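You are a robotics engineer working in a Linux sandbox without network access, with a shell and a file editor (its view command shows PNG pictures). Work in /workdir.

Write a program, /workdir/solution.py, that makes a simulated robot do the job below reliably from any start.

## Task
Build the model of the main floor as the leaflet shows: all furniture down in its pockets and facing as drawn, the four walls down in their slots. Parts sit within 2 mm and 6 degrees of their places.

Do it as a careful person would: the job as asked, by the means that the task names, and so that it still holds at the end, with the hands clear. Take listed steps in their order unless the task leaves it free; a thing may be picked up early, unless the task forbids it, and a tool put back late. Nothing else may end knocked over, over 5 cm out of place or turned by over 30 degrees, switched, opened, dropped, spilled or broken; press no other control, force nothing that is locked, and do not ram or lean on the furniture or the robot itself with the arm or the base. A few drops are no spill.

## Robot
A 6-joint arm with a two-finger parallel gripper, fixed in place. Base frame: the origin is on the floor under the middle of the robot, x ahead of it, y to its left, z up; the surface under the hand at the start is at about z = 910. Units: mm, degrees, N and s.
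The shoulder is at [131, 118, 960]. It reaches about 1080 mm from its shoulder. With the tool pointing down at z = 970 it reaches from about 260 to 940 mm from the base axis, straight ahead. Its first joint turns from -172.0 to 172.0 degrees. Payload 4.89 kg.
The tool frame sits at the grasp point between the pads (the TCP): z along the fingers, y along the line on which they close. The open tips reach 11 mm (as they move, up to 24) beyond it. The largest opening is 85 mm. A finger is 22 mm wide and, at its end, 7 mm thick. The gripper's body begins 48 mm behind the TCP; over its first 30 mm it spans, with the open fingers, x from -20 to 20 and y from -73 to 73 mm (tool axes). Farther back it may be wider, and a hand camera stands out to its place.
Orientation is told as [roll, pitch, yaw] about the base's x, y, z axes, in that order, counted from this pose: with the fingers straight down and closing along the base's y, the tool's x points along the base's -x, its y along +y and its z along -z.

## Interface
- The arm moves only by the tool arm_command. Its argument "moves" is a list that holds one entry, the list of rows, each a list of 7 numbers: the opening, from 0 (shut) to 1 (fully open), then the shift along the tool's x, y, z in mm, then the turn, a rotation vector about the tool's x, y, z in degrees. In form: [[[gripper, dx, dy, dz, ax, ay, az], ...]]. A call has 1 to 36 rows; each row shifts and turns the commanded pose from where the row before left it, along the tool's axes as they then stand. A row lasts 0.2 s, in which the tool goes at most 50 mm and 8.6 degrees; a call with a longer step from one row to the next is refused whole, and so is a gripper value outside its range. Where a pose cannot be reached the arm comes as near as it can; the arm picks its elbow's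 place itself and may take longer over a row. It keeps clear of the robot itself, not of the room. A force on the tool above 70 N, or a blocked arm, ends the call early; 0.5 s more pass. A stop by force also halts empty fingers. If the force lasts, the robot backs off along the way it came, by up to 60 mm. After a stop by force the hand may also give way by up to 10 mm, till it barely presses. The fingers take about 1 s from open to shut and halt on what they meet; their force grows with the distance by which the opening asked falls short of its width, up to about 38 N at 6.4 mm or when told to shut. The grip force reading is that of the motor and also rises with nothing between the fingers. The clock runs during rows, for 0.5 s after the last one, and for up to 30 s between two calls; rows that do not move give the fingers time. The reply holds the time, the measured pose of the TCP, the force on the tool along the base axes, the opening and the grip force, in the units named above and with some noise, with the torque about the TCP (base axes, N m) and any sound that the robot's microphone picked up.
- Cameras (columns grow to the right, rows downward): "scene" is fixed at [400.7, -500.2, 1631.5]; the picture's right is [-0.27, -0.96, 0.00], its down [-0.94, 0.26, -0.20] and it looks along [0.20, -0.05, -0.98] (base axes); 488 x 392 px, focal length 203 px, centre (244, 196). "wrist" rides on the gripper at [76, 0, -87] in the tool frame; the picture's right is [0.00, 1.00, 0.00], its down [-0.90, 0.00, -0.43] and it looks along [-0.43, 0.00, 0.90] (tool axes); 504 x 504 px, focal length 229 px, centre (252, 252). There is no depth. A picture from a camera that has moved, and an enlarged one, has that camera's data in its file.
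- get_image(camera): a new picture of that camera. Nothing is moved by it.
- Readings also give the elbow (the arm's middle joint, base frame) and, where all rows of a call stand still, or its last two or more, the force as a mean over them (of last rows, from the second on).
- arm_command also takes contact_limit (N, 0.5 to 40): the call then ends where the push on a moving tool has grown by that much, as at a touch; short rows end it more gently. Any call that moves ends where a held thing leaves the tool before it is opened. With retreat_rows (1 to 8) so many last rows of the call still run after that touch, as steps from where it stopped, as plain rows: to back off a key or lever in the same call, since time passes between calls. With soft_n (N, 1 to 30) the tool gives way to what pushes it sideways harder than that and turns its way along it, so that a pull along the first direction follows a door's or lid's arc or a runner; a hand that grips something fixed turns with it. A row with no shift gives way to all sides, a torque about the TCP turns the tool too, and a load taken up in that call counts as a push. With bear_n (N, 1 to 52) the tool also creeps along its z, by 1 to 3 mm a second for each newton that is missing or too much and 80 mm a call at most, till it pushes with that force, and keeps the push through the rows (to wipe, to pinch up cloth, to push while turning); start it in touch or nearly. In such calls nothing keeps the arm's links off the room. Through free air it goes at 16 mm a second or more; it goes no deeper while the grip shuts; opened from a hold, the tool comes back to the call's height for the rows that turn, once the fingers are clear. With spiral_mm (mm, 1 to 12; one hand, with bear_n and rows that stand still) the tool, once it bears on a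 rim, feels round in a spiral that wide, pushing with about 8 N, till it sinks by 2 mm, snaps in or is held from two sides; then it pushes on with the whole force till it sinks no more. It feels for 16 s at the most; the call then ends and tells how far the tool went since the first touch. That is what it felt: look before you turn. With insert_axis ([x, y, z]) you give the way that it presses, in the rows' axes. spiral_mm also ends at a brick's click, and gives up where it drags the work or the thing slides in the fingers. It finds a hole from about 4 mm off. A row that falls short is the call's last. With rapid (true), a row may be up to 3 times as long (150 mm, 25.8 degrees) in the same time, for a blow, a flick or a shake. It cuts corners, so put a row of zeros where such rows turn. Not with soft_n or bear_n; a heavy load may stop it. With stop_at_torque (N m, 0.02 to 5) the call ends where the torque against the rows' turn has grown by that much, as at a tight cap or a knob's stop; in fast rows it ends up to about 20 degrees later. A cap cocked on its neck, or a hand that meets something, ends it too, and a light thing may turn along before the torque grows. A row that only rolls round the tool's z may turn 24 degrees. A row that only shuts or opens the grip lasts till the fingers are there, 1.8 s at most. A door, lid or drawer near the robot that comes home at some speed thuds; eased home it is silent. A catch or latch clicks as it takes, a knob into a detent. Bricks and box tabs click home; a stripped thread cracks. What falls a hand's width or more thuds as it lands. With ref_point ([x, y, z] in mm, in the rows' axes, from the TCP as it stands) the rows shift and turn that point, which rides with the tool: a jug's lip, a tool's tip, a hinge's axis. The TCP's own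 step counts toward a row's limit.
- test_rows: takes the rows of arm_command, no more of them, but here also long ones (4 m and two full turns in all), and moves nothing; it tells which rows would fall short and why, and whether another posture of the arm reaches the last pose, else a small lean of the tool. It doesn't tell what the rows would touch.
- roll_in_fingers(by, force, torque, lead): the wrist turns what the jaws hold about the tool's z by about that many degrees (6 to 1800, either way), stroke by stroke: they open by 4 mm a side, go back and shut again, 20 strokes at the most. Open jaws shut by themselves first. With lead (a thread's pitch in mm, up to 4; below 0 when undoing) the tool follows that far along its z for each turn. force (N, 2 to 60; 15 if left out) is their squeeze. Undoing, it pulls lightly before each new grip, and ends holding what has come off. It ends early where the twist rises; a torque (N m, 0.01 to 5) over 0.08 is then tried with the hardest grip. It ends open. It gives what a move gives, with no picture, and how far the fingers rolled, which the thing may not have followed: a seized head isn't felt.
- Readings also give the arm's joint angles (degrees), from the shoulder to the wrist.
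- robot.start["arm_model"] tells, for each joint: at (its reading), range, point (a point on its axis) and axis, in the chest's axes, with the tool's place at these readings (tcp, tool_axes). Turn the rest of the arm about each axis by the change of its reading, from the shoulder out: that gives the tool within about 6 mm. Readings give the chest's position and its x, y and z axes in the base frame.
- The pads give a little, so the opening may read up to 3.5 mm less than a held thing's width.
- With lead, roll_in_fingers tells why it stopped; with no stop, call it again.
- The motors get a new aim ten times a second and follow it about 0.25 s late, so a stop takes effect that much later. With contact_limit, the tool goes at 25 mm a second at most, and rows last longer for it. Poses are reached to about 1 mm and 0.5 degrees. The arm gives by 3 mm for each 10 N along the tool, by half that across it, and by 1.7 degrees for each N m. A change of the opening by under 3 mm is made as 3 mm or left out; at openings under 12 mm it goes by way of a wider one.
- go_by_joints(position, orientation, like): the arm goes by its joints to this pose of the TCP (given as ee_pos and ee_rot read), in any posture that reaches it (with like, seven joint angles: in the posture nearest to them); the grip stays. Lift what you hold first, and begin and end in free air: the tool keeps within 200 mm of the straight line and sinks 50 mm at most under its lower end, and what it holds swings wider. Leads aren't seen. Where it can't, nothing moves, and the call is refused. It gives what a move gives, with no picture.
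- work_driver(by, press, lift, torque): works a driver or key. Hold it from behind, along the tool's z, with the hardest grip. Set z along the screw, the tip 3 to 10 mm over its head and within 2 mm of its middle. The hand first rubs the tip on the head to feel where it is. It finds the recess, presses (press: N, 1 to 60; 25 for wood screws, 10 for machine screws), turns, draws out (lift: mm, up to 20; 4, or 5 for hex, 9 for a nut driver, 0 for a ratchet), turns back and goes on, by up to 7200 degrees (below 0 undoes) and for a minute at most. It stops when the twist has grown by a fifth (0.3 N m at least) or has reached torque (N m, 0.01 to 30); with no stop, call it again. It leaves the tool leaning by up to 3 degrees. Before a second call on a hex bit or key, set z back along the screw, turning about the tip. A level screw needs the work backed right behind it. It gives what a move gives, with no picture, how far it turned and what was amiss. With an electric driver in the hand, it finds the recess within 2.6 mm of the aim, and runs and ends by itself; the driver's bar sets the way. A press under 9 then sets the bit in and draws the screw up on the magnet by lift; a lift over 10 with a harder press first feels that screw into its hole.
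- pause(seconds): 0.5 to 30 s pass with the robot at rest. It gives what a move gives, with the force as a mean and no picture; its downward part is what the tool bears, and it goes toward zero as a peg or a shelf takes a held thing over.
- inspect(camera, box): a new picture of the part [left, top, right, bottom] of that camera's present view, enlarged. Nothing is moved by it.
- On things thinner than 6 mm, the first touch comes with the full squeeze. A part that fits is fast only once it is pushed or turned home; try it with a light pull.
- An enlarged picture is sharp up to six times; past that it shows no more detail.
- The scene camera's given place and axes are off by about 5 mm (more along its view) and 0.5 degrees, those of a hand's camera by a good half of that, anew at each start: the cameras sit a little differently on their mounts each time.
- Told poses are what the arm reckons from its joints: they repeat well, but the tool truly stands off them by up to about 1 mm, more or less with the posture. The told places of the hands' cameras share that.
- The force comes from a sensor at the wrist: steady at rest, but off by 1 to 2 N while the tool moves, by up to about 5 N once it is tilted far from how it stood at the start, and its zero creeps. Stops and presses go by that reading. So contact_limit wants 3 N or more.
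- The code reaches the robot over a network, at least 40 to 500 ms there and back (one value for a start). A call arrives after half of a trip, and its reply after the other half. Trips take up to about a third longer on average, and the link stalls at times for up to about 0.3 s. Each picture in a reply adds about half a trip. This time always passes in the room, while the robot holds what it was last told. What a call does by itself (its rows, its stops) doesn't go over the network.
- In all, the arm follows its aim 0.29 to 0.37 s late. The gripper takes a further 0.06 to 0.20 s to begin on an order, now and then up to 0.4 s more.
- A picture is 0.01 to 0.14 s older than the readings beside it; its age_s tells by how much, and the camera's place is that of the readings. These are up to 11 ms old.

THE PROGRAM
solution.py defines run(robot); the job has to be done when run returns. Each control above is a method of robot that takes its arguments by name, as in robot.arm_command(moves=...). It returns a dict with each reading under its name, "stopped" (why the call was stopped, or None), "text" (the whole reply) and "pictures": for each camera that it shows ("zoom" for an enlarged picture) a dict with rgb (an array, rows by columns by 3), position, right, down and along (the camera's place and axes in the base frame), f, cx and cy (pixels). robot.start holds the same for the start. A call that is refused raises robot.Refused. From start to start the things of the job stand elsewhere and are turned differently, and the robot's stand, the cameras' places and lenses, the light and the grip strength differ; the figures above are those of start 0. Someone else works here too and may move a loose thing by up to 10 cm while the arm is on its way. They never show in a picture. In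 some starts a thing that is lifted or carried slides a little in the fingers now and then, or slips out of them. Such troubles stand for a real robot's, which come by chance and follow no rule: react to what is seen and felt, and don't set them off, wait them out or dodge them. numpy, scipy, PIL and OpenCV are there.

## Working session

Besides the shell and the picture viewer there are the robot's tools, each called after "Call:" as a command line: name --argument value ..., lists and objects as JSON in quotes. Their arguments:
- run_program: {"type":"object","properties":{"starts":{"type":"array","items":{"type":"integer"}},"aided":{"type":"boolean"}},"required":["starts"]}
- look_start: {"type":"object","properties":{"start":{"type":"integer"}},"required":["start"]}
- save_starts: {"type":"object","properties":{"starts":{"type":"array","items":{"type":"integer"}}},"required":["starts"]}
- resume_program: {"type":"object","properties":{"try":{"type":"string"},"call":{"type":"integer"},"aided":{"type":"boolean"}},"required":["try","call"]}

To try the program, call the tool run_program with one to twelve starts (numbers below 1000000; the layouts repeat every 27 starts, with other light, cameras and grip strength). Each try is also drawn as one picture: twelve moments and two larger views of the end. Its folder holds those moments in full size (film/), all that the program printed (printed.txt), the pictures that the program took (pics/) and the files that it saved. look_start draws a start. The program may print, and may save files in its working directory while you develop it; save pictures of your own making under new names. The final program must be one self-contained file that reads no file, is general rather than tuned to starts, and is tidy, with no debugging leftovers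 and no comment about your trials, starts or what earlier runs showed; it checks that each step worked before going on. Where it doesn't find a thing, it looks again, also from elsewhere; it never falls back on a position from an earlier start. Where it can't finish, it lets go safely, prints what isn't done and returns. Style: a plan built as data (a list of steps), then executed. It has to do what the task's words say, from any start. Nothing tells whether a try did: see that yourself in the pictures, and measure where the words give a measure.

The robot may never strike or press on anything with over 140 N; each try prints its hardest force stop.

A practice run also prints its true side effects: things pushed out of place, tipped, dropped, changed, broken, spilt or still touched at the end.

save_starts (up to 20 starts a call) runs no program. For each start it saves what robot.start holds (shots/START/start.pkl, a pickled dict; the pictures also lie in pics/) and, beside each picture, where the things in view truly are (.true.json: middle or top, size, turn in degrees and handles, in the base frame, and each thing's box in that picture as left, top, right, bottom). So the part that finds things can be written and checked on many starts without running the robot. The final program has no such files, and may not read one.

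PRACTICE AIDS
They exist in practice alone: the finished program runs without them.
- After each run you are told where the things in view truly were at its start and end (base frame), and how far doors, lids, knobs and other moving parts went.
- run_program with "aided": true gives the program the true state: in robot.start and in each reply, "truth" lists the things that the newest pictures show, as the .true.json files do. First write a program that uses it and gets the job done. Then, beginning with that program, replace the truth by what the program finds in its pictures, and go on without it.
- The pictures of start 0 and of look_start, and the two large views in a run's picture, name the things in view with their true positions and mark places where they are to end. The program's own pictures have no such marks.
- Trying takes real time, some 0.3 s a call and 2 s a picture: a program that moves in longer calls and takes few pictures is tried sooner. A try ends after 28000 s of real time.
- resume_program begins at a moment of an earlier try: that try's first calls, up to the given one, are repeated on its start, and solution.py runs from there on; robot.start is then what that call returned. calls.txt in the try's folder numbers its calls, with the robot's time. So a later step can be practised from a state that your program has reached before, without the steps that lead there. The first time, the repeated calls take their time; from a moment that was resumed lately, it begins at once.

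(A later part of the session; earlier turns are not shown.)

View /workdir/runs/034_start8107/film.png

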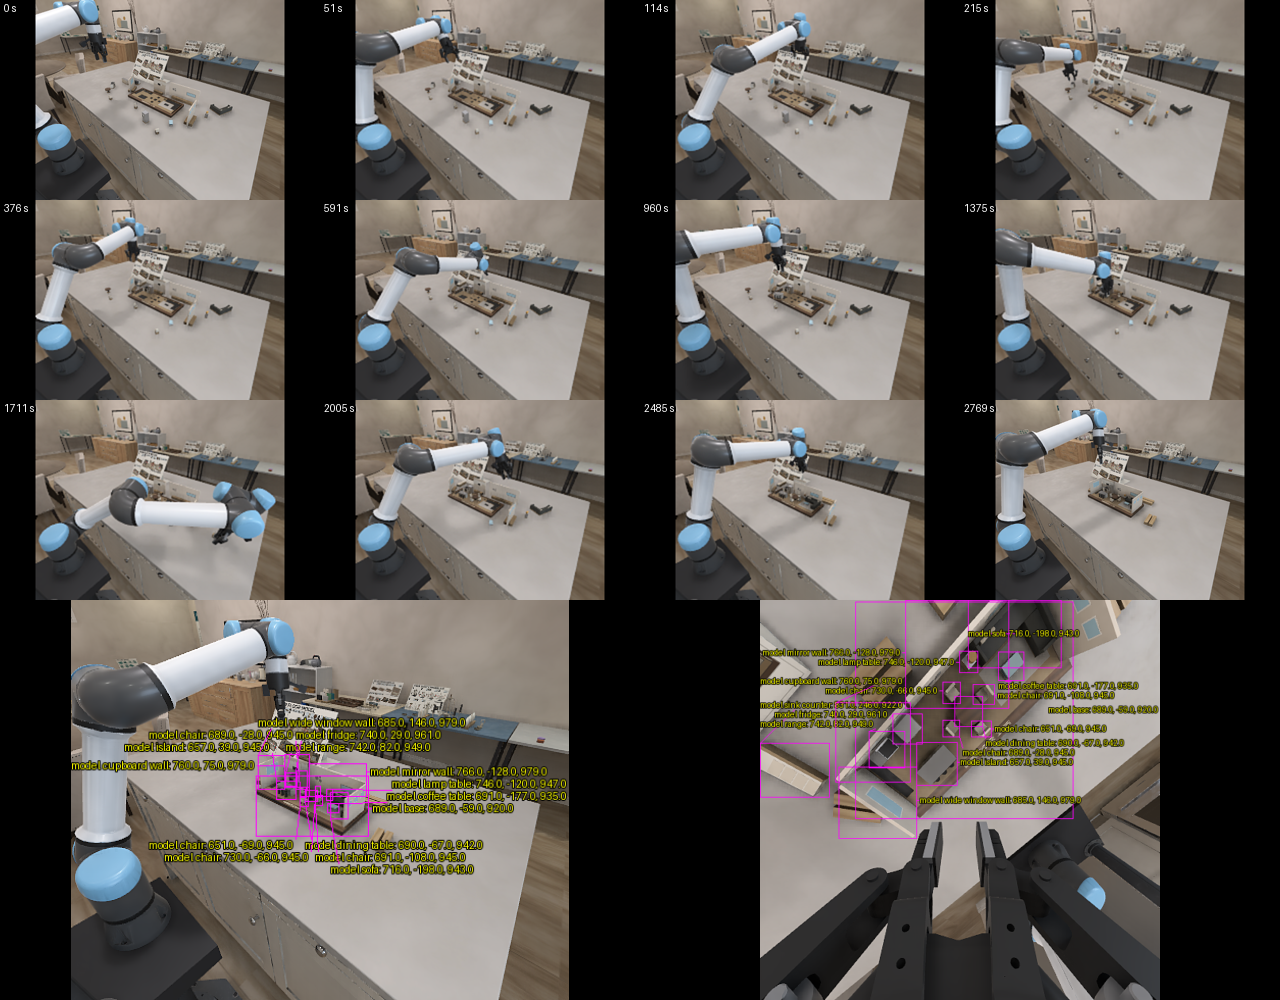

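```bash
cd /workdir; cat src/80_room.py src/81_survey.py
```

```text
# ------------------------------------------------ what stands on the table

@dataclass(eq=False)
class Thing:
    kind: Kind
    pose: np.ndarray
    step: Step = None       # the step by which it is built in
    view: View = None       # a close view from above that is yet to be used
    measured: bool = False  # whether it was examined since it last may have moved
    proven: bool = False    # whether a close look has ever borne it out
    known: bool = False     # whether its kind is beyond doubt
    tumbled: bool = False   # whether it may have come to lie any way up
    refused: tuple = ()     # grasps that have failed on it where it is

    @property
    def body(self):
        return self.kind.shape, self.pose

    @property
    def centre(self):
        return apply(self.pose, self.kind.shape.centre)


def slab(towards, near, top):
    """A body that begins so far from the arm's first axis, in this direction."""
    return Shape(box(near, 1600, -1500, 1500, 600, top, STONE)), flat_pose(*SHOULDER[:2], 0, towards)


class Workplace:
    """The hand, what is known of the things around it, and the ways to look at them."""

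    def __init__(self, robot):
        self.hand, self.things, self.level = Hand(robot), [], TABLE_HEIGHT
        self.edge = 0.0, 400.0      # direction and distance of the table's near edge
        self.unseen = []            # space that may hold things not yet found
        self.load = self.grasp = None       # the part in the fingers, and how it is held
        self.fallen = None          # a part that has slipped out and is yet to be looked for
        eye = robot.start["pictures"]["scene"]["position"]
        self.scene_camera = Shape(box(-40, 40, -40, 40, -30, 60, BLACK)), shift(*eye)

    @property
    def table(self):
        return slab(*self.edge, self.level)

    def bodies(self, *but):
        return [thing.body for thing in self.things if thing not in but]

    def near(self, point, *but):
        """The bodies that may hide or touch something at this point."""
        return [thing.body for thing in self.things
                if thing not in but and norm(thing.centre - point) < thing.kind.shape.radius + 190]

    def space(self):
        bodies = [self.table, self.scene_camera, *self.unseen, *self.bodies(self.load)]
        load = self.load and (self.load.kind.shape, inv(self.grasp.tool))
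        return Space(bodies, max(self.hand.opening, self.hand.asked), load)

    def go(self, tool):
        space = self.space()
        ends = self.hand.joints, joints_for(tool)
        joints = space.low_route(*ends) if self.load else None
        if joints is None:
            joints = space.route(*ends, self.level + WALL_HEIGHT + 20)
        stopped = "there is no free way" if joints is None else self.hand.travel(joints, space)
        self.check_load()
        if stopped:
            raise Trouble(f"the arm did not get there: {stopped}")

    def carry(self, *tools, **options):
        self.hand.line(*tools, **options)
        self.check_load()

    def check_load(self):
        if self.load:
            self.load.pose = self.hand.tool @ inv(self.grasp.tool)
            if self.hand.opening < self.grasp.width / 2:
                self.load, self.fallen = None, self.load
                raise Trouble("it slipped out of the fingers")

    def viewpoints(self, target, distance, slant, azimuths, roll=180, points=None, blockers=()):
        """Tool poses, best first, from which the camera sees the points at a target about as wished."""
        a, b, c, d, e, f = SCATTER.T
        slants, aside = np.clip(slant + 55 * b ** 3, 0, 62), 180 * a ** 3
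        distances = distance * 1.7 ** (0.6 * c ** 3 + 0.4 * c ** 4)
        angles = np.c_[np.resize(azimuths, len(a)) + aside, 180 - slants, roll * d]
        sight = Rotation.from_euler("ZYZ", angles, degrees=True)
        tools = np.tile(np.eye(4), (len(a), 1, 1))
        tools[:, :3, :3] = (sight * Rotation.from_euler("YX", np.c_[8 + 8 * e, 12 * f], degrees=True)).as_matrix()
        eyes = target - distances[:, None] * sight.apply(Z)
        tools[:, :3, 3] = eyes - tools[:, :3, :3] @ self.hand.lens[:3, 3]
        joints = joints_for(tools)
        cost = (((slants - slant) / 12) ** 2 + (np.log(distances / distance) / 0.25) ** 2 + (aside / 25) ** 2
                + norm((joints - self.hand.joints) * JOINT_SWEEP, axis=1) / 400 + 3 * (1 + tools[:, 2, 2]))
        reachable = np.flatnonzero(within_range(joints))
        order, space, chosen = reachable[np.argsort(cost[reachable])], self.space(), []
        for first in range(0, len(order), 40):
            batch = order[first:first + 40]
            for i in batch[space.room(joints[batch])[0] > 15]:
                chosen.append((cost[i] + (0 if points is None else 25 * hidden(points, eyes[i], blockers)), i))
            if chosen and min(chosen)[0] < cost[batch[-1]]:
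                break
        return [tools[i] for _, i in sorted(chosen)]

    def look(self, target, radius, *wishes, **more):
        """Goes where the target can be seen, and takes a picture of so many mm around it."""
        for tool in self.viewpoints(target, *wishes, **more)[:4]:
            with contextlib.suppress(Trouble):
                self.go(tool)
                return self.hand.picture(target, radius)
        raise Trouble("there is no place to look from")

    def looks(self, wishes):
        """The views for as many of these wishes as can be met."""
        views = []
        for wish in wishes:
            with contextlib.suppress(Trouble):
                views.append(self.look(*wish))
        return views


ALL_ROUND = tuple(range(0, 360, 30))
BASE_VIEWS = ((0, 8), (90, 8), (-90, 8), (160, 10), (20, 45), (-80, 45))    # azimuth and slant


def tilted(shape, where, pivot, angles):
    """Poses into which a part may have tipped from this one, with one edge on a rim or on another part."""
    lowest = apply(where, shape.corners)[:, 2].min()
    poses = (turn_about(pivot, unit(np.cross(Z, where[:3, axis])), angle) @ where
             for angle in angles for axis in np.argsort(abs(where[2, :3]))[:2])
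    return [shift(z=lowest - apply(tipped, shape.corners)[:, 2].min()) @ tipped for tipped in poses]


class Surveyor(Workplace):
    """Finds the table, the base, the leaflet and the parts, and finds again what has moved."""

    def __init__(self, robot):
        super().__init__(robot)
        self.base = None
        self.mistaken = []      # sightings that a closer look did not bear out

    def survey(self):
        bearings = (-45, 0, 45)
        self.unseen = [slab(b, near, self.level + height) for b in bearings
                       for near, height in ((560, LEAFLET_HEIGHT), (330, WALL_HEIGHT))]
        scene = self.hand.robot.start["pictures"]["scene"]
        scene = View(scene, camera_of(scene))
        self.find_base(scene, self.looks((about_axis(b, 620, self.level), 2000, 540, 33, [b], 10) for b in bearings))
        self.find_edge()
        self.find_leaflet(scene)
        for attempt in range(3):
            self.sweep(attempt)
            if not self.missing():
                break

    @property
    def ahead(self):
        return bearing(self.base.centre - SHOULDER)

    def find_edge(self):
        self.edge = self.ahead, 200.0
        view = self.look(about_axis(self.ahead, 360, self.level), 2000, 400, 0, [self.ahead], 10)
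        towards, distance, clear = spot_edge(view, self.ahead)
        if clear > 0.3:
            self.edge = towards, distance - 4

    def find_leaflet(self, scene):
        """Finds the leaflet, which stands taller than all else, and measures it with the hand's camera."""
        score, where = spot_leaflet(scene, self.ahead, self.level)
        guesses = [apply(where, LEAFLET.shape.centre)] if score > 0.6 else []
        guesses += [about_axis(self.ahead + aside, 1000, self.level + 130) for aside in (20, -20, 0, 40, -40)]
        for guess in guesses:
            for view in self.looks([(guess, 420, 560, 58, [bearing(guess - SHOULDER)], 10)]):
                score, where = spot_leaflet(view, self.ahead, self.level)
                if score > 0.6:
                    match = align([view], LEAFLET.shape, where, (4, 4, 1, 0, 0, 1), step=8, frame=shift(*where[:3, 3]))
                    self.things.append(Thing(LEAFLET, match.pose))
                    return
        raise Trouble("the leaflet was not found")

    def find_base(self, scene, views):
        """Finds the base in wide views, then measures it and the camera's mount from close by."""
        proposals = Chart([scene, *views], flat_pose(400, 0, self.level, 0), (550, 900), 7).proposals(BASE)[:4]
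        matches = [align(views, BASE.shape, where, (10, 10, 3, 0, 0, 3), step=5) for where in proposals]
        for match in sorted(matches, key=lambda match: -match.evidence()):
            middle = apply(match.pose, BASE_TOP * Z)
            ahead = bearing(middle - SHOULDER)
            close = self.looks((middle, 190, 370, slant, [ahead + azimuth], 10) for azimuth, slant in BASE_VIEWS)
            if len(close) >= 3:
                where = align(close, BASE.shape, match.pose, (5, 5, 2, 0, 0, 1.5), step=4).pose
                mount, where, support = calibrate(close, where)
                if support > 0.55:
                    self.hand.mount, self.level, self.base = self.hand.mount @ mount, where[2, 3], Thing(BASE, where)
                    self.things.append(self.base)
                    return
        raise Trouble("the base was not found")

    def track_base(self, views, at):
        """Corrects the base's pose, and that of what is built in, by views of a point of it."""
        others, frame = self.near(at, self.base, self.load), pose(self.base.pose[:3, :3], at)
        on_table = shift(z=self.level - self.base.pose[2, 3]) @ self.base.pose
        first, *more = (align(views, BASE.shape, on_table @ shift(x), (wide, wide, 0.7, 0, 0, wide / 4), others, frame,
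                              step=2) for x, wide in ((0, 1.5), (0, 4), (-5, 3), (5, 3)))
        match = max([first, *more], key=lambda match: match.evidence(0.45) + 3 * (match is first))
        if match.support > 0.45:
            self.move_base(match.pose)
        return match.support > 0.45 or match.count < 60

    def survey_base(self):
        """Views of the base with what is built in, by which it is found anew if it has moved."""
        before, centre = self.base.pose, self.base.centre
        views = self.looks((centre, 250, 400, 12, [self.ahead + azimuth]) for azimuth in (0, 120, 240))
        if self.track_base(views, centre):
            return views
        for where in Chart(views, shift(*before[:3, 3]), (150, 150), 4).proposals(BASE)[:4]:
            self.move_base(align(views, BASE.shape, where, (6, 6, 1, 0, 0, 2), step=4).pose)
            if self.track_base(views, self.base.centre):
                return views
        self.move_base(before)
        raise Trouble("the base was not found again")

    def move_base(self, where):
        change = where @ inv(self.base.pose)
        for thing in self.things:
            if thing.step or thing is self.base:
                thing.pose = change @ thing.pose

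    def over_base(self, point):
        return covers(*self.base.body, point)

    def on_table(self, point):
        """Whether a point lies beyond the table's near edge and within the arm's reach."""
        towards, distance = self.edge
        return (point - SHOULDER) @ heading(towards) > distance - 30 and norm((point - SHOULDER)[:2]) < 1120

    def missing(self):
        """The kinds of the parts whose places are not known; a family goes by its first kind."""
        count = collections.Counter(family(step.kind)[0] for step in PLAN)
        return list((count - collections.Counter(family(thing.kind)[0] for thing in self.things)).elements())

    def sweep(self, attempt, fallen=False):
        """Looks over the whole table for the missing parts; three attempts in a row look from different places."""
        span, further, slant = ((55, 0, 0), (62, 70, 12), (69, -50, 24))[attempt % 3]
        ahead, wishes = self.ahead, []
        for ring, out in enumerate(np.array([470, 700, 930]) + further):
            for aside in spaced(-span, span, np.degrees(310 / out))[::(-1) ** ring]:
                wishes.append((about_axis(ahead + aside, out, self.level), 230, 410, slant, ALL_ROUND))
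        self.search(self.high_looks(wishes), shift(*about_axis(ahead, 650, 0)) @ turn(Z, ahead), (500, 950), fallen)

    def search_around(self, point, reach, fallen):
        """Looks for the missing parts within reach of a point."""
        spot, outward = np.r_[point[:2], self.level], bearing(point - SHOULDER)
        views = self.high_looks((spot, reach + 20, 230 + reach, 15, [outward + azimuth]) for azimuth in (0, 120, 240))
        self.search(views, shift(*point[:2]), (reach + 30, reach + 30), fallen)

    def high_looks(self, wishes):
        """Views for which the arm stays above all that may stand on the table unseen."""
        self.unseen = [slab(*self.edge, self.level + WALL_HEIGHT)]
        views = self.looks(wishes)
        self.unseen = []
        return views

    def search(self, views, frame, half, fallen):
        """Adds the missing parts that these views show: walls first, since they hide the rest."""
        for view in views:
            view.screens += [thing.body for thing in self.things if thing.kind is LEAFLET]
        chart, floors = Chart(views, shift(z=self.level) @ frame, half, 2.5), (0, BASE_TOP) if fallen else (0,)

        @functools.cache
        def sighter(kind, way_up, floor):
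            proposals = [where for where in chart.proposals(kind, way_up, floor) if self.on_table(where[:3, 3])]
            if kind.rest and way_up:
                return (self.sighting_of_plate(views, kind, where) for where in proposals[:2])
            return (self.sighting(views, kind, where, fallen) for where in proposals
                    if self.over_base(where[:3, 3]) == bool(floor) and self.has_room(kind, where))

        furniture = list(dict.fromkeys(step.kind for step in PLAN if not step.kind.rest))
        for kinds in ([MIRROR_WALL], [WIDE_WALL], furniture):
            sightings = []
            for least, spare in ((0.55, 1), (0.45, 4), (0.4, 16)):
                for kind, floor in itertools.product(set(kinds) & set(self.missing()), floors):
                    for way_up in range(len(ways_up(kind)) if fallen else 1):
                        tries = self.missing().count(kind) + (1 if way_up or floor else spare)
                        sightings += itertools.islice(sighter(kind, way_up, floor), tries)
                for score, thing in sorted(sightings, key=lambda sighting: -sighting[0]):
                    wanted = score > least and family(thing.kind)[0] in self.missing()
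                    if wanted and self.on_table(thing.centre) and self.has_room(thing.kind, thing.pose):
                        self.add(thing)
            if fallen and WIDE_WALL in kinds:
                self.track_rests(views, self.rests())

    def add(self, thing):
        """Takes note of a part, and of the rest with which a wall was sighted."""
        if thing.kind.rest and not thing.tumbled and not self.seat_of(thing.kind, thing.pose):
            rest = Thing(thing.kind.rest, thing.pose @ inv(thing.kind.stance))
            self.things = [other for other in self.things
                           if other not in self.rests() or not clashes(*rest.body, [other.body])] + [rest]
        self.things.append(thing)

    def rests(self):
        return [thing for thing in self.things if any(thing.kind is step.kind.rest for step in PLAN)]

    def track_rests(self, views, rests):
        """Corrects the poses of rests, which a wall may have nudged, and forgets those that are gone."""
        for rest in rests:
            shape, others = rest.kind.shape, self.near(rest.centre, rest)
            seen_in = best_views(views, shape, rest.pose, others, 3)
            first, *more = (align(seen_in, shape, rest.pose @ shift(y=y), (wide, wide, 0.3, 0, 0, wide), others, step=3)
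                            for y, wide in ((0, 1.5), (0, 8), (-20, 8), (20, 8)))
            match = max([first, *more], key=lambda match: match.evidence() + 10 * (match is first))
            if match.support > 0.45 and match.count > 40:
                rest.pose = match.pose
            elif first.support < 0.25 and first.count > 150 and not self.load:
                self.things.remove(rest)

    def seat_of(self, kind, where):
        """The base or the rest in or on which a part stands in this pose; None if there is none."""
        corners = apply(where, kind.shape.corners)
        if not kind.rest:
            return self.base if self.over_base(corners.mean(0)) else None
        foot = corners[np.argsort(corners[:, 2])[:4]].mean(0)
        if abs(where[2, 1]) > 0.2 or foot[2] > self.level + BASE_TOP + 2:
            return None
        return next((seat for seat in (self.base, *self.rests()) if covers(*seat.body, foot)), None)

    def has_room(self, kind, where):
        """Whether a part could be in this pose. It may reach into the base as deep as the pockets go."""
        centre = apply(where, kind.shape.centre)
        firm = self.near(centre, self.base, *(self.rests() if kind.rest else ()))
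        firm.append((BASE.shape, shift(z=-POCKET_DEPTH) @ self.base.pose))
        return not (clashes(kind.shape, where, firm) or any(
            thing.kind in family(kind) and norm(thing.centre - centre) < 6 for thing in self.mistaken))

    def sighting(self, views, kind, where, fallen):
        """A proposal fitted to the views, and how well it agrees with them in edges and colours."""
        thing = Thing(kind, where, tumbled=fallen and not kind.rest)
        others = self.near(thing.centre)
        views = best_views(views, kind.shape, where, others, 3)
        others += [(kind.rest.shape, where @ inv(kind.stance))] if kind.rest else []
        spread = (2, 2, 2, 5, 5, 5) if thing.tumbled else (2, 2, 0.3, 0, 0, 100 / max(kind.shape.radius, 25))
        match = self.identify(views, thing, spread, others, 15)
        score = likelihood(views, thing.kind.shape, match, others)
        if not (thing.tumbled and 0.3 < score < 0.55 and self.over_base(thing.centre)):
            return score, thing
        guesses = [(shift(z=-4) @ guess, (3, 3, 3, 5, 5, 4), 0.7)
                   for guess in (where, *tilted(kind.shape, where, thing.centre, (18, -18)))]
        match, sunk = self.best_guess(views, thing, guesses, others, 15)
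        return max((score, thing), (likelihood(views, kind.shape, match, others), sunk), key=lambda entry: entry[0])

    def sighting_of_plate(self, views, kind, where):
        """The same for a wall that has fallen, by its outline alone."""
        shape, others = plate(kind), self.near(apply(where, kind.shape.centre))
        views, match = best_views(views, shape, where, [], 3), Match(where)
        for spread, hiding in ((5, []), (2.5, []), (1.5, others)):
            match = align(views, shape, match.pose, [spread] * 6, hiding, step=shape.radius / 15)
        return likelihood(views, shape, match, others), Thing(kind, match.pose, tumbled=True)

    def identify(self, views, thing, spread, others, fineness):
        """Fits a thing to the views, trying the kinds and facings that could be taken for it."""
        step = thing.kind.shape.radius / fineness
        fits = [align(views, *thing.body, spread, others, thing.pose, step)]
        if thing.kind.rest:     # a wall may lean in its seat, and its long edges fit anywhere along it
            shape = plate(thing.kind)
            rough = align(views, shape, thing.pose, spread, others, thing.pose, step).pose
            along = max((align(views, shape, rough @ shift(x), (12, 0.3, *np.minimum(spread[2:], 0.5)), others, rough,
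                               step) for x in (0, -30, 30, -60, 60)), key=Match.evidence).pose
            fits += [align(views, thing.kind.shape, where, np.minimum(spread, (1.5, 1.5, 1.5, 0.7, 0.5, 0.5)), others,
                           where, step) for where in (along, thing.pose @ turn(X, 4), thing.pose @ turn(X, -4))]
        best = first = max(fits, key=Match.evidence)
        thing.pose, bar = first.pose, first.evidence() + 0.04 * abs(first.evidence()) + 2
        if first.support < 0.22:
            return first
        known = [thing.kind, *(other.kind for other in self.things if other.step)]
        kinds = [thing.kind, *(kind for kind in family(thing.kind) if not thing.known and kind not in known)]
        spread = np.minimum(spread, (3, 1, 3, 0.7, 0.5, 0.5) if thing.kind.rest else 3)
        for kind, turned in [(kind, turned) for kind in kinds for turned in doubles(kind, thing.tumbled)][1:]:
            match = align(views, kind.shape, first.pose @ turned, spread, others, first.pose, step)
            if match.evidence() > bar:
                thing.kind, thing.pose, best, bar = kind, match.pose, match, match.evidence()
        return best

    def best_guess(self, views, thing, guesses, others, fineness):
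        """Tries guesses (pose, spread, the support that makes it needless). Returns the best match and its thing."""
        best = Match(thing.pose, -1), thing
        for where, spread, enough in guesses:
            if best[0].support < enough:
                trial = replace(thing, pose=where)
                match = self.identify(views, trial, spread, others, fineness)
                best = (match, trial) if match.support > best[0].support + 0.02 else best
        return best

    def examine(self, thing):
        """Measures a part from close by. If it is not there, it is searched for nearby."""
        shape, centre = thing.kind.shape, thing.centre
        sight = dict(points=apply(thing.pose, shape.edges(shape.radius / 3)[0]), blockers=self.near(centre, thing))
        radius, distance = max(1.25 * shape.radius, 50), 190 + 0.7 * shape.radius
        sides = np.split(bearing(thing.pose[:, 1]) + np.array([160, 200, -20, 20]), 1 + thing.tumbled)
        views = [self.look(centre, radius, distance, 54 if thing.kind is DINING else 42, side, **sight)
                 for side in sides]
        views.append(thing.view or self.look(centre, radius, distance, 10, ALL_ROUND, **sight))
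        if self.over_base(centre):
            self.track_base(views, centre)
        others, thing.view = self.near(centre, thing), None
        usual = (2, 2, 2, 4, 1, 1.5) if thing.kind.rest else (2, 2, 2, 1.5, 1.5, 3)
        guesses = [(thing.pose, usual, 1), (thing.pose, (5, 5, 5, 6, 6, 8), 0.7)]
        if not thing.kind.rest:
            guesses += [(where, (3, 3, 2, 4, 4, 3), 0.5)
                        for where in tilted(*thing.body, thing.pose[:3, 3], (14, -14, 28, -28))]
        match, best = self.best_guess(views, thing, guesses, others, 25)
        if match.support < 0.5 and (match.support < 0.36 or support_apart(views, *best.body, others) < 0.53):
            self.mistaken += [] if thing.proven else [thing]
            self.lose(thing)
            return
        thing.kind, thing.pose, thing.known = best.kind, best.pose, match.support > 0.7
        thing.measured = thing.proven = True
        if thing.kind is DINING:    # only its foot tells its turn, and that shows only from the side
            turned = max((align(views[:1], shape, thing.pose @ turn(Z, angle), (1, 1, 1, 0.3, 0.3, 3), others,
                                thing.pose, 1.2) for angle in (0, -5, 5)), key=Match.evidence)
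            thing.pose = thing.pose @ turn(Z, to_vector(inv(thing.pose) @ turned.pose)[5])

    def lose(self, thing, fallen=False):
        """Forgets a part's place and looks for it there, ever more widely."""
        self.things.remove(thing)
        before = set(self.things)
        for reach, lying in ((160 if thing.kind.rest else 130, fallen), (250, True)):
            if family(thing.kind)[0] in self.missing():
                self.search_around(thing.centre, reach, lying)
        for wall_found in (found for found in set(self.things) - before if found.kind.rest and found.tumbled):
            middle = plate(wall_found.kind).centre
            flips = (wall_found.pose @ turn_about(middle, axis, 180) for axis in (0 * X, X, Y, Z))
            wall_found.pose = min(flips, key=lambda where: gap(where, thing.pose)[1])
```

```bash
cd /workdir; cat src/82_transfer.py src/30_models.py
```

```text
# ------------------------------------------- how to take a part and set it down

@dataclass(eq=False)
class Grasp:
    tool: np.ndarray    # in the part's frame
    width: float
    cost: float = 0.0
    bite: float = 20.0  # how much of the pads' length lies on a wall

    @property
    def pinch(self):
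        """The frame, in the tool's, about which a held part slides and swings."""
        return shift(z=tip_reach(self.width) - 10)


def near_end(shape, tool):
    """The lower and upper corner at the camera's end of a wall, for this pose of the tool in the wall's frame."""
    ends = (shape.corners * (1, 0, 1))[[0, 1, 4, 5]].reshape(2, 2, 3)
    return max(ends, key=lambda end: end[1] @ tool[:3, 0])


def by_the_top(tool):
    """Whether a wall is held about the middle of its top, for this pose of the tool in the wall's frame."""
    x, _, z = apply(tool, 15 * Z)
    return abs(x) < 55 and z > 85 and tool[2, 2] < -0.45


def blindness(shape, tool):
    """The cost of not seeing a held wall's end, which tells how it lies in the fingers."""
    x, _, z = apply(inv(tool @ LENS), near_end(shape, tool)).T
    lower, upper = np.degrees(np.arctan2(x, z))
    return 6 if not -35 < upper < 14 else 0 if upper + 1 < lower < 17 else 2.5


@functools.cache
def grasps_of(kind):
    """Each grip of a kind from either side, at any lean and more or less deep; the plainest first."""
    grasps = []
    for rank, (*point, axis, width) in enumerate(kind.grips):
        options = []
        for side, lean, short in lattice((-1, 1), range(-180, 180, 10), (0, 8, 15) if kind.rest else (0, 5, 10)):
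            along = apply(turn(axis, lean), Y if axis[2] else -Z)
            tool = pose(np.c_[np.cross(side * axis, along), side * axis, along], point)
            tool = tool @ shift(z=10 - short - tip_reach(width))
            cost = (5 if axis[2] else (lean / 30) ** 2) + short / 2 + (0 if kind is DINING else 0.4 * min(rank, 8))
            if kind.rest:
                pads = apply(tool, np.outer(tip_reach(width) - np.arange(40), Z))
                bite = (plate(kind).distance(pads) < 0).sum()
                options += [Grasp(tool, width, cost + blindness(kind.shape, tool), bite)] * int(bite > 10)
            else:
                options.append(Grasp(tool, width, cost))
        hands = carried(np.array([option.tool for option in options]), balls_of(hand_shape(width + 6)))
        grasps += itertools.compress(options, room_for(hands, [(kind.shape, pose())], 3.0) > 1.5)
    return sorted(grasps, key=lambda grasp: grasp.cost)


def can_be_righted(kind, stance):
    """Whether a quarter turn about the line on which the fingers close can stand a part up from this stance."""
    level_grips = any(abs(stance[2, :3] @ axis) + abs(axis[2]) < 0.3 for *_, axis, _ in kind.grips)
    return level_grips and stance[2, 2] > -0.3


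@dataclass(eq=False)
class Site:
    """A pose of a part, the bodies that carry it there, the height up to which they reach, and the bodies around."""
    kind: Kind
    where: np.ndarray
    supports: list
    rim: float
    bodies: list
    twist: float = 0.0      # by which the closing fingers are to turn the part

    def depth(self, where):
        return max(self.rim - apply(where, self.kind.shape.corners)[:, 2].min(), 0)

    def squared(self, grasp):
        """The part's pose once the fingers have turned it, and how much wider they must open for that.

        Furniture swivels on the table. A wall is scooped up by its raised edge, with the hand steeper than it lies.
        """
        tool, slope = self.where @ grasp.tool, np.tan(np.radians(abs(self.twist)))
        if self.kind.rest:
            pivot, axis = tip_reach(grasp.width) - grasp.bite / 2, tool[:3, 0] * np.sign(tool[2, 1])
            return turn_about(apply(tool, pivot * Z), axis, self.twist) @ self.where, slope * grasp.bite
        return turn_about(apply(tool, grasp.pinch[:3, 3]), Z, self.twist) @ self.where, slope * (22 + grasp.width / 3)

    def berth(self, grasp):
        """The free ways to and from this site for a grasp; None if there are none."""
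        turned, slack = self.squared(grasp)
        tool, around = turned @ grasp.tool, [*self.bodies, *self.supports]
        if tool[2, 2] > -0.3 or abs(tool[2, 1]) > 0.45 and not self.kind.rest:
            return None
        joints = joints_for(tool)
        closed = Space(around, grasp.width).room(joints)[0][0] if within_range(joints) else 0
        if closed < 0.8:
            return None
        openings = np.minimum(grasp.width + slack + np.array([18, 12, 7]), WIDEST)
        empties = [Space([*around, (self.kind.shape, self.where)], opening) for opening in openings]
        rooms = [empty.room(joints)[0][0] for empty in empties]
        best = np.argmax(np.minimum(rooms, 3.5))
        if rooms[best] < 0.8:
            return None
        least = min(closed - 0.3, rooms[best] - 0.3, 1.5)
        clear = self.way_in(tool, empties[best], least)
        lift = None if clear is None else self.way_out(tool, grasp, least)
        if lift is None:
            return None
        cost = 4 / (min(closed, rooms[best]) + 0.5) + max(30 - joints[2], 0) / 10 + abs(self.twist) / 6 + 0.5 * best
        covered = hidden(apply(self.where, self.kind.shape.corners), (tool @ LENS)[:3, 3], self.bodies)
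        return Berth(self, grasp, tool, openings[best], clear, lift, cost + 1.5 * covered + abs(joints[5]) / 400)

    def way_in(self, tool, empty, least):
        """A pose above the part from which the open hand can go straight to the grasp."""
        inward = unit((SHOULDER - tool[:3, 3]) * (1, 1, 0))
        inward -= tool[:3, 1] * (tool[:3, 1] @ inward)
        top, along = apply(self.where, self.kind.shape.corners)[:, 2].max(), tool[:3, 2]
        rise = max(top + 14 - apply(tool, tip_reach(empty.opening) * Z)[2], 25)
        backs = (shift(*(way * min(rise / way[2], 90))) @ tool
                 for way in (unit(Z - along), -along, Z, unit(Z + 2 * inward)))
        return next((back for back in backs if empty.room_along(back) > 4 and empty.room_along(tool, back) > least),
                    None)

    def way_out(self, tool, grasp, least):
        """Poses that lift the part out of its seat and well clear of all around."""
        load, out = (self.kind.shape, inv(grasp.tool)), shift(z=self.depth(tool @ inv(grasp.tool)) + 4) @ tool
        loaded = Space(self.bodies, grasp.width, load)
        least = min(least, loaded.room_along(tool) - 0.5)
        raised = Space([*self.bodies, *self.supports], grasp.width, load)
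        asides = [0 * X, *(far * heading(angle) for far in (22, 45) for angle in range(0, 360, 45))]
        moves = np.array([aside + rise * Z for aside in asides for rise in (18, 40, 65, 100, 135)])
        ends = np.array([shift(*move) @ out for move in moves])
        rooms = raised.room(joints_for(ends))[0]
        for i in np.argsort(moves[:, 2] + 0.3 * norm(moves, axis=1) - 8 * np.minimum(rooms, 16))[:8]:
            if rooms[i] > 4 and loaded.room_along(tool, out, ends[i]) > least:
                return [out, ends[i]]
        return None


@dataclass(eq=False)
class Berth:
    """How the hand serves a site: open, it comes and goes by clear, and loaded by lift."""
    site: Site
    grasp: Grasp
    tool: np.ndarray
    opening: float
    clear: np.ndarray
    lift: list
    cost: float


def cheapest(berths):
    return min(filter(None, berths), key=lambda berth: berth.cost, default=None)


def best_transfer(grasps, sources, targets, limit):
    """The cheapest berths at one of the sources and one of the targets that share a grasp, or None."""
    best = None
    for grasp in grasps:
        if grasp.cost + 1.0 > limit:
            break
        start = next(filter(None, (site.berth(grasp) for site in sources
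                                   if grasp.cost + abs(site.twist) / 6 + 1.0 < limit)), None)
        end = start and cheapest(itertools.islice(filter(None, (site.berth(grasp) for site in targets)), 4))
        if end and grasp.cost + start.cost + end.cost < limit:
            best, limit = (start, end), grasp.cost + start.cost + end.cost
    return best


# ------------------------------------------------- the kit and its leaflet

# Colours are ratios to the table top's red, green and blue, for sides and for tops.
METAL, METAL_TOP = (0.66, 0.66, 0.67), (1.00, 1.02, 1.04)
WOOD, WOOD_TOP = (0.52, 0.46, 0.38), (0.72, 0.64, 0.54)
WALNUT, WALNUT_TOP = (0.36, 0.32, 0.29), (0.66, 0.56, 0.50)
FLOOR, FLOOR_TOP = (0.50, 0.45, 0.38), (0.90, 0.82, 0.69)
CREAM, CREAM_TOP = (0.88, 0.87, 0.84), (1.14, 1.12, 1.07)
STONE, STONE_TOP = (0.62, 0.63, 0.64), (0.87, 0.88, 0.89)
CLOTH, CLOTH_TOP = (0.36, 0.36, 0.35), (0.48, 0.49, 0.49)
GLASS, GLASS_TOP = (0.75, 0.89, 0.97), (0.97, 1.14, 1.23)
PLASTER, PLASTER_TOP = (0.95, 0.93, 0.89), (1.24, 1.22, 1.18)
FELT, SLOT, BLACK = (0.35, 0.35, 0.36), (0.20, 0.17, 0.16), (0.33, 0.34, 0.34)
RUG, AMBER, WHITE = (1.02, 1.02, 1.01), (1.13, 0.94, 0.64), (1.08, 1.09, 1.09)

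TABLE_HEIGHT, WALL_HEIGHT, LEAFLET_HEIGHT = 910.0, 128.0, 270.0
INK = 0.002         # thickness given to prints
PLAY = 0.35         # between a part and each side of its pocket
BASE_TOP, POCKET_DEPTH, SLOT_DEPTH = 20.0, 6.0, 12.0


@dataclass(eq=False)
class Kind:
    """A kind of thing. Its front faces its own -y."""
    name: str
    shape: Shape
    grips: tuple = ()       # (x, y, z, the axis on which the fingers close, width)
    same: tuple = (0,)      # turns after which it looks just the same
    alike: tuple = (180,)   # turns after which it looks nearly the same
    hubs: tuple = (0,)      # about which y
    feet: int = 1           # how many of its first pieces go into the base
    rest: "Kind" = None     # the stand in which it comes
    stance: np.ndarray = field(default_factory=pose)    # how it stands over the table


def plinth(length, depth, side=WOOD, top=WOOD_TOP):
    return box(-length / 2, length / 2, -depth / 2, depth / 2, 0, 6, side, top)


def front_print(x0, x1, z0, z1, y, colour, layer=1):
    return box(x0, x1, y - layer * INK, y, z0, z1, colour)


def window(x0, x1, z0, z1):
    return [front_print(x0, x1, z0, z1, y, GLASS) for y in (-3.3, 3.3)]


def wall(name, length, *prints, same=(0,), alike=(180,)):
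    half, foot = length / 2, 0.35 * length
    rest = Kind("wall rest", Shape(box(-foot, foot, -27, 27, 0, 6, WOOD, WOOD_TOP),
                                   box(-foot, foot, -27, -3.4, 6, 20, WOOD, WOOD_TOP),
                                   box(-foot, foot, 3.4, 27, 6, 20, WOOD, WOOD_TOP)))
    shape = Shape(box(-half, half, -3, 3, 0, 122, PLASTER, PLASTER_TOP), *prints)
    grips = [(x, 0, 105, Y, 6) for x in (0, -20, 20, -40, 40)]
    grips += [(side * x, 0, z, Y, 6) for x, z in ((half - 17, 105), (half - 17, 61), (half - 17, 17), (15, 17))
              for side in (-1, 1)]
    return Kind(name, shape, grips, same, alike, rest=rest, stance=shift(z=6))


SINK = Kind("sink counter", Shape(
    plinth(102, 24), box(-51, 51, -12, 12, 6, 40, CREAM), box(-51, 51, -12, 12, 40, 42.1, STONE, STONE_TOP),
    box(-16, 8, -8, 6, 42.1, 42.5, METAL, METAL_TOP), post(-4, 9, 1, 42, 51, METAL)),
    [(x, 0, z, Y, 24) for z in (30, 12) for x in (0, -18, 18, -36, 36)]
    + [(x, y, 21, Z, 42) for x in (-38, -26, 26, 38) for y in (-3, 3)])
RANGE = Kind("range", Shape(
    plinth(64, 24), box(-32, -12, -12, 12, 6, 40, CREAM), box(18, 32, -12, 12, 6, 40, CREAM),
    box(-32, -12, -12, 12, 40, 42.1, STONE, STONE_TOP), box(18, 32, -12, 12, 40, 42.1, STONE, STONE_TOP),
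    box(-12, 18, -12, 12, 6, 42, METAL, METAL_TOP), box(-11, 17, -11, 9, 42, 42.3, BLACK),
    box(-12, 18, 9, 12, 42, 51, METAL, METAL_TOP), front_print(-8, 14, 18, 32.5, -12.2, BLACK)),
    [(x, 0, 30, Y, 24) for x in (3, -15, 18)] + [(0, 0, 30, X, 64), (0, 0, 12, X, 64)]
    + [(x, 0, 12, Y, 24) for x in (0, -18, 18)])
FRIDGE = Kind("fridge", Shape(
    plinth(34, 30), box(-17, 17, -13.5, 15, 6, 75, METAL, METAL_TOP, 1),
    front_print(-12.5, -5.5, 42, 56, -13.7, BLACK), front_print(-2.5, -1.7, 8, 73, -13.7, BLACK),
    post(-4.2, -14.4, 0.7, 30, 64.5, METAL), post(-0.2, -14.4, 0.7, 30, 64.5, METAL)),
    [(0, 0.7, 58, X, 34), (0, 0.7, 66, X, 34), (0, 0, 58, Y, 30), (0, 0, 16, X, 34), (0, 0, 16, Y, 30)],
    alike=(90, 180, 270))
ISLAND = Kind("island", Shape(
    plinth(72, 46), box(-34, 34, -4, 22, 6, 40, CREAM), box(-36, 36, -13, 23, 39.9, 42.2, STONE, STONE_TOP),
    *[post(x, -16, r, z0, z1, BLACK) for x in (-20, 0, 20) for r, z0, z1 in ((5.3, 6, 30), (6, 30, 32))]),
    [(0, 5, 32, X, 72), *[(x, 5, 43, Y, 36) for x in (0, -20, 20)], *[(x, 0, 4, Y, 46) for x in (0, -24, 24)],
     (0, 12, 8, X, 72), (0, -14, 4, X, 72), (-24, 10, 21, Z, 42), (24, 10, 21, Z, 42)], hubs=(0, 5))
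DINING = Kind("dining table", Shape(
    plinth(24, 24), post(0, 0, 24, 27.8, 36.1, WALNUT, WALNUT_TOP), post(0, 0, 8.9, 6, 6.1, BLACK),
    post(0, 0, 4.5, 6, 28, BLACK)),
    [(0, 0, 30, heading(a), 48) for a in range(0, 180, 15)] + [(0, 0, 0, X, 24), (0, 0, 0, Y, 24)],
    (0, 90, 180, 270), range(10, 90, 10))
CHAIR = Kind("chair", Shape(
    plinth(20, 20), box(-10, 10, -10, 10, 17, 25.5, CREAM, CREAM_TOP, 1),
    box(-10, 10, 5.5, 10, 25, 42, CREAM, CREAM_TOP, 1),
    *[box(x - 1.4, x + 1.4, y - 1.4, y + 1.4, 6, 17, BLACK) for x in (-8, 8) for y in (-8, 8)]),
    [(0, 0, z, axis, 20) for z in (23, 4) for axis in (X, Y)], alike=(90, 180, 270))
LAMP = Kind("lamp table", Shape(
    plinth(18, 18), box(-9, 9, -9, 9, 6, 24, METAL, STONE_TOP, 0.4), post(0, 0, 3, 24, 37, METAL),
    post(0, 0, 7, 37, 47, AMBER)),
    [(0, 0, z, axis, 18) for z in (22, 6) for axis in (X, Y)], (0, 90, 180, 270), range(10, 90, 10))
COFFEE = Kind("coffee table", Shape(
    plinth(36, 22, METAL, METAL), box(-18, 18, -11, 11, 19.6, 22, METAL, GLASS_TOP),
    box(-18, 18, -11, 11, 11, 13, METAL),
    *[box(x - 1.5, x + 1.5, y - 1.5, y + 1.5, 6, 20, METAL) for x in (-16.5, 16.5) for y in (-9.5, 9.5)]),
    [(x, 0, z, Y, 22) for x, z in ((0, 20), (0, 3), (-12, 11), (12, 11))]
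    + [(0, y, z, X, 36) for y, z in ((0, 20), (0, 3), (-7, 11), (7, 11))], (0, 180), ())
SOFA = Kind("sofa", Shape(
    box(-61, 61, 10, 46, 0, 6, WOOD, WOOD_TOP), box(27, 61, -46, 46, 0, 6, WOOD, WOOD_TOP),
    *[box(*span, CLOTH, CLOTH_TOP, 1) for span in (
        (-61, 61, 10, 46, 6, 24.5), (27, 61, -46, 10, 6, 24.5), (-61, 61, 38, 46, 24.5, 37),
        (53, 61, -46, 38, 24.5, 37), (-61, -55, 10, 38, 24.5, 33.5), (27, 53, -46, -40, 24.5, 33.5))],
    *[box(x - 7, x + 7, 33, 38, 24.5, 38, CREAM, CREAM_TOP, 1.5) for x in (-46, -30, 43)]),
    [(8, 28, 21, Y, 36), (-8, 28, 21, Y, 36), (44, -8, 21, X, 34), (-24, 28, 21, Y, 36), (44, -24, 21, X, 34),
     (-44, 28, 21, Y, 36), (44, -36, 21, X, 34), (22, 42, 36, Y, 8), (-10, 42, 36, Y, 8), (57, 18, 36, X, 8),
     (57, -26, 36, X, 8), (-58, 19, 35, X, 6), (38, -43, 35, Y, 6), (8, 28, 10, Y, 36), (-40, 28, 10, Y, 36),
     (44, -20, 10, X, 34), (38, -24, 12, Z, 24.5), (38, -6, 12, Z, 24.5), (-36, 20, 12, Z, 24.5),
     (54, 39, 18.5, Z, 37)],
    alike=(), feet=2)
WIDE_WALL = wall("wide window wall", 132, *window(-32, 32, 62, 102), same=(0, 180), alike=())
THREE_WALL = wall("three window wall", 132, *window(-51, -29, 81, 101), *window(-11, 11, 81, 101),
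                  *window(29, 51, 81, 101), same=(0, 180), alike=())
CUPBOARD_WALL = wall("cupboard wall", 136, box(-67, 28, -3.8, -3, 68, 106, WHITE),
                     box(32, 66, -3.8, -3, 86, 110, WHITE), front_print(-18, 12, 68, 84, -3.9, BLACK))
MIRROR_WALL = wall("mirror wall", 258, front_print(29, 103, 56, 83, -3.2, METAL),
                   front_print(32, 101, 58, 80, -3.2, GLASS, 2))


@dataclass(eq=False)
class Step:
    """One part of the leaflet's steps, and its place in the base's own frame."""
    number: int
    kind: Kind
    x: float
    y: float
    yaw: float

    @property
    def depth(self):
        return SLOT_DEPTH if self.kind.rest else POCKET_DEPTH

    @property
    def place(self):
        return flat_pose(self.x, self.y, BASE_TOP - self.depth, self.yaw)

    def holes(self):
        shape, colours = self.kind.shape, (SLOT, SLOT) if self.kind.rest else (FLOOR, FELT)
        for lo, hi in zip(shape.lo[:self.kind.feet], shape.hi):
            (x0, y0, z), (x1, y1, _) = np.sort(apply(self.place, [lo, hi]), axis=0)
            yield hole(x0 - PLAY, x1 + PLAY, y0 - PLAY, y1 + PLAY, z + 0.2, BASE_TOP + 3 * INK, *colours)


PLAN = [
    Step(2, FRIDGE, -87, 54, 0),
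    Step(2, RANGE, -140, 57, 0),
    Step(2, SINK, -188, 18, 90),
    Step(2, ISLAND, -100, -29, 0),
    Step(3, DINING, 8, 1, 0),
    Step(3, CHAIR, 8, 41, 0),
    Step(3, CHAIR, -32, 1, 90),
    Step(3, CHAIR, 48, 1, -90),
    Step(3, CHAIR, 8, -39, 180),
    Step(4, LAMP, 62, 55, 0),
    Step(4, SOFA, 139, 23, 0),
    Step(4, COFFEE, 118, -1, 0),
    Step(5, MIRROR_WALL, 71, 75, 0),
    Step(5, CUPBOARD_WALL, -132, 75, 0),
    Step(5, WIDE_WALL, -206, 3, 90),
    Step(5, THREE_WALL, 206, 3, -90),
]

BASE = Kind("base", Shape(
    box(-218, 218, -87, 87, 0, BASE_TOP, WALNUT, WALNUT_TOP),
    box(-201, 201, -65, 71.5, BASE_TOP, BASE_TOP + INK, FLOOR_TOP),
    box(68, 190, -41, 29, BASE_TOP, BASE_TOP + 2 * INK, RUG),
    *[h for step in PLAN for h in step.holes()]))
LEAFLET = Kind("leaflet", Shape(box(-210, 210, 0, 3, 0, 297, WHITE)), alike=(), stance=shift(z=7) @ turn(X, -30))
LEAFLET_DRAWINGS = (    # left, right, bottom, top and darkness
    (-195, 78, 275, 295, 0.4), (-85, 185, 142, 185, 0.3), (-190, -107, 175, 205, 0.7), (-72, -18, 170, 218, 0.6),
    (135, 185, 185, 213, 0.7), (58, 187, 121, 136, 0.4), (-192, -105, 35, 82, 0.45), (-85, 42, 42, 100, 0.65),
    (62, 200, 35, 91, 0.7))


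@functools.cache
def plate(kind):
    """A wall without its prints."""
    return Shape(kind.shape.pieces[0])


def doubles(kind, tumbled):
    """The turns after which a kind could be taken for itself."""
    if kind.rest and tumbled:
        return [turn(Z, facing) @ turn_about(plate(kind).centre, Y, angle)
                for facing in (0, *kind.alike) for angle in range(0, 360, 180 if kind is MIRROR_WALL else 90)]
    if kind is COFFEE and tumbled:      # it is as high as it is wide
        return [turn_about(kind.shape.centre, X, angle) for angle in range(0, 360, 90)]
    return [pose(), *(turn_about(hub * Y, Z, angle) for angle in kind.alike for hub in kind.hubs)]


def family(kind):
    """The kinds that can be told from this one only by their prints."""
    short_walls = (WIDE_WALL, THREE_WALL, CUPBOARD_WALL)
    return short_walls if kind in short_walls else (kind,)
```

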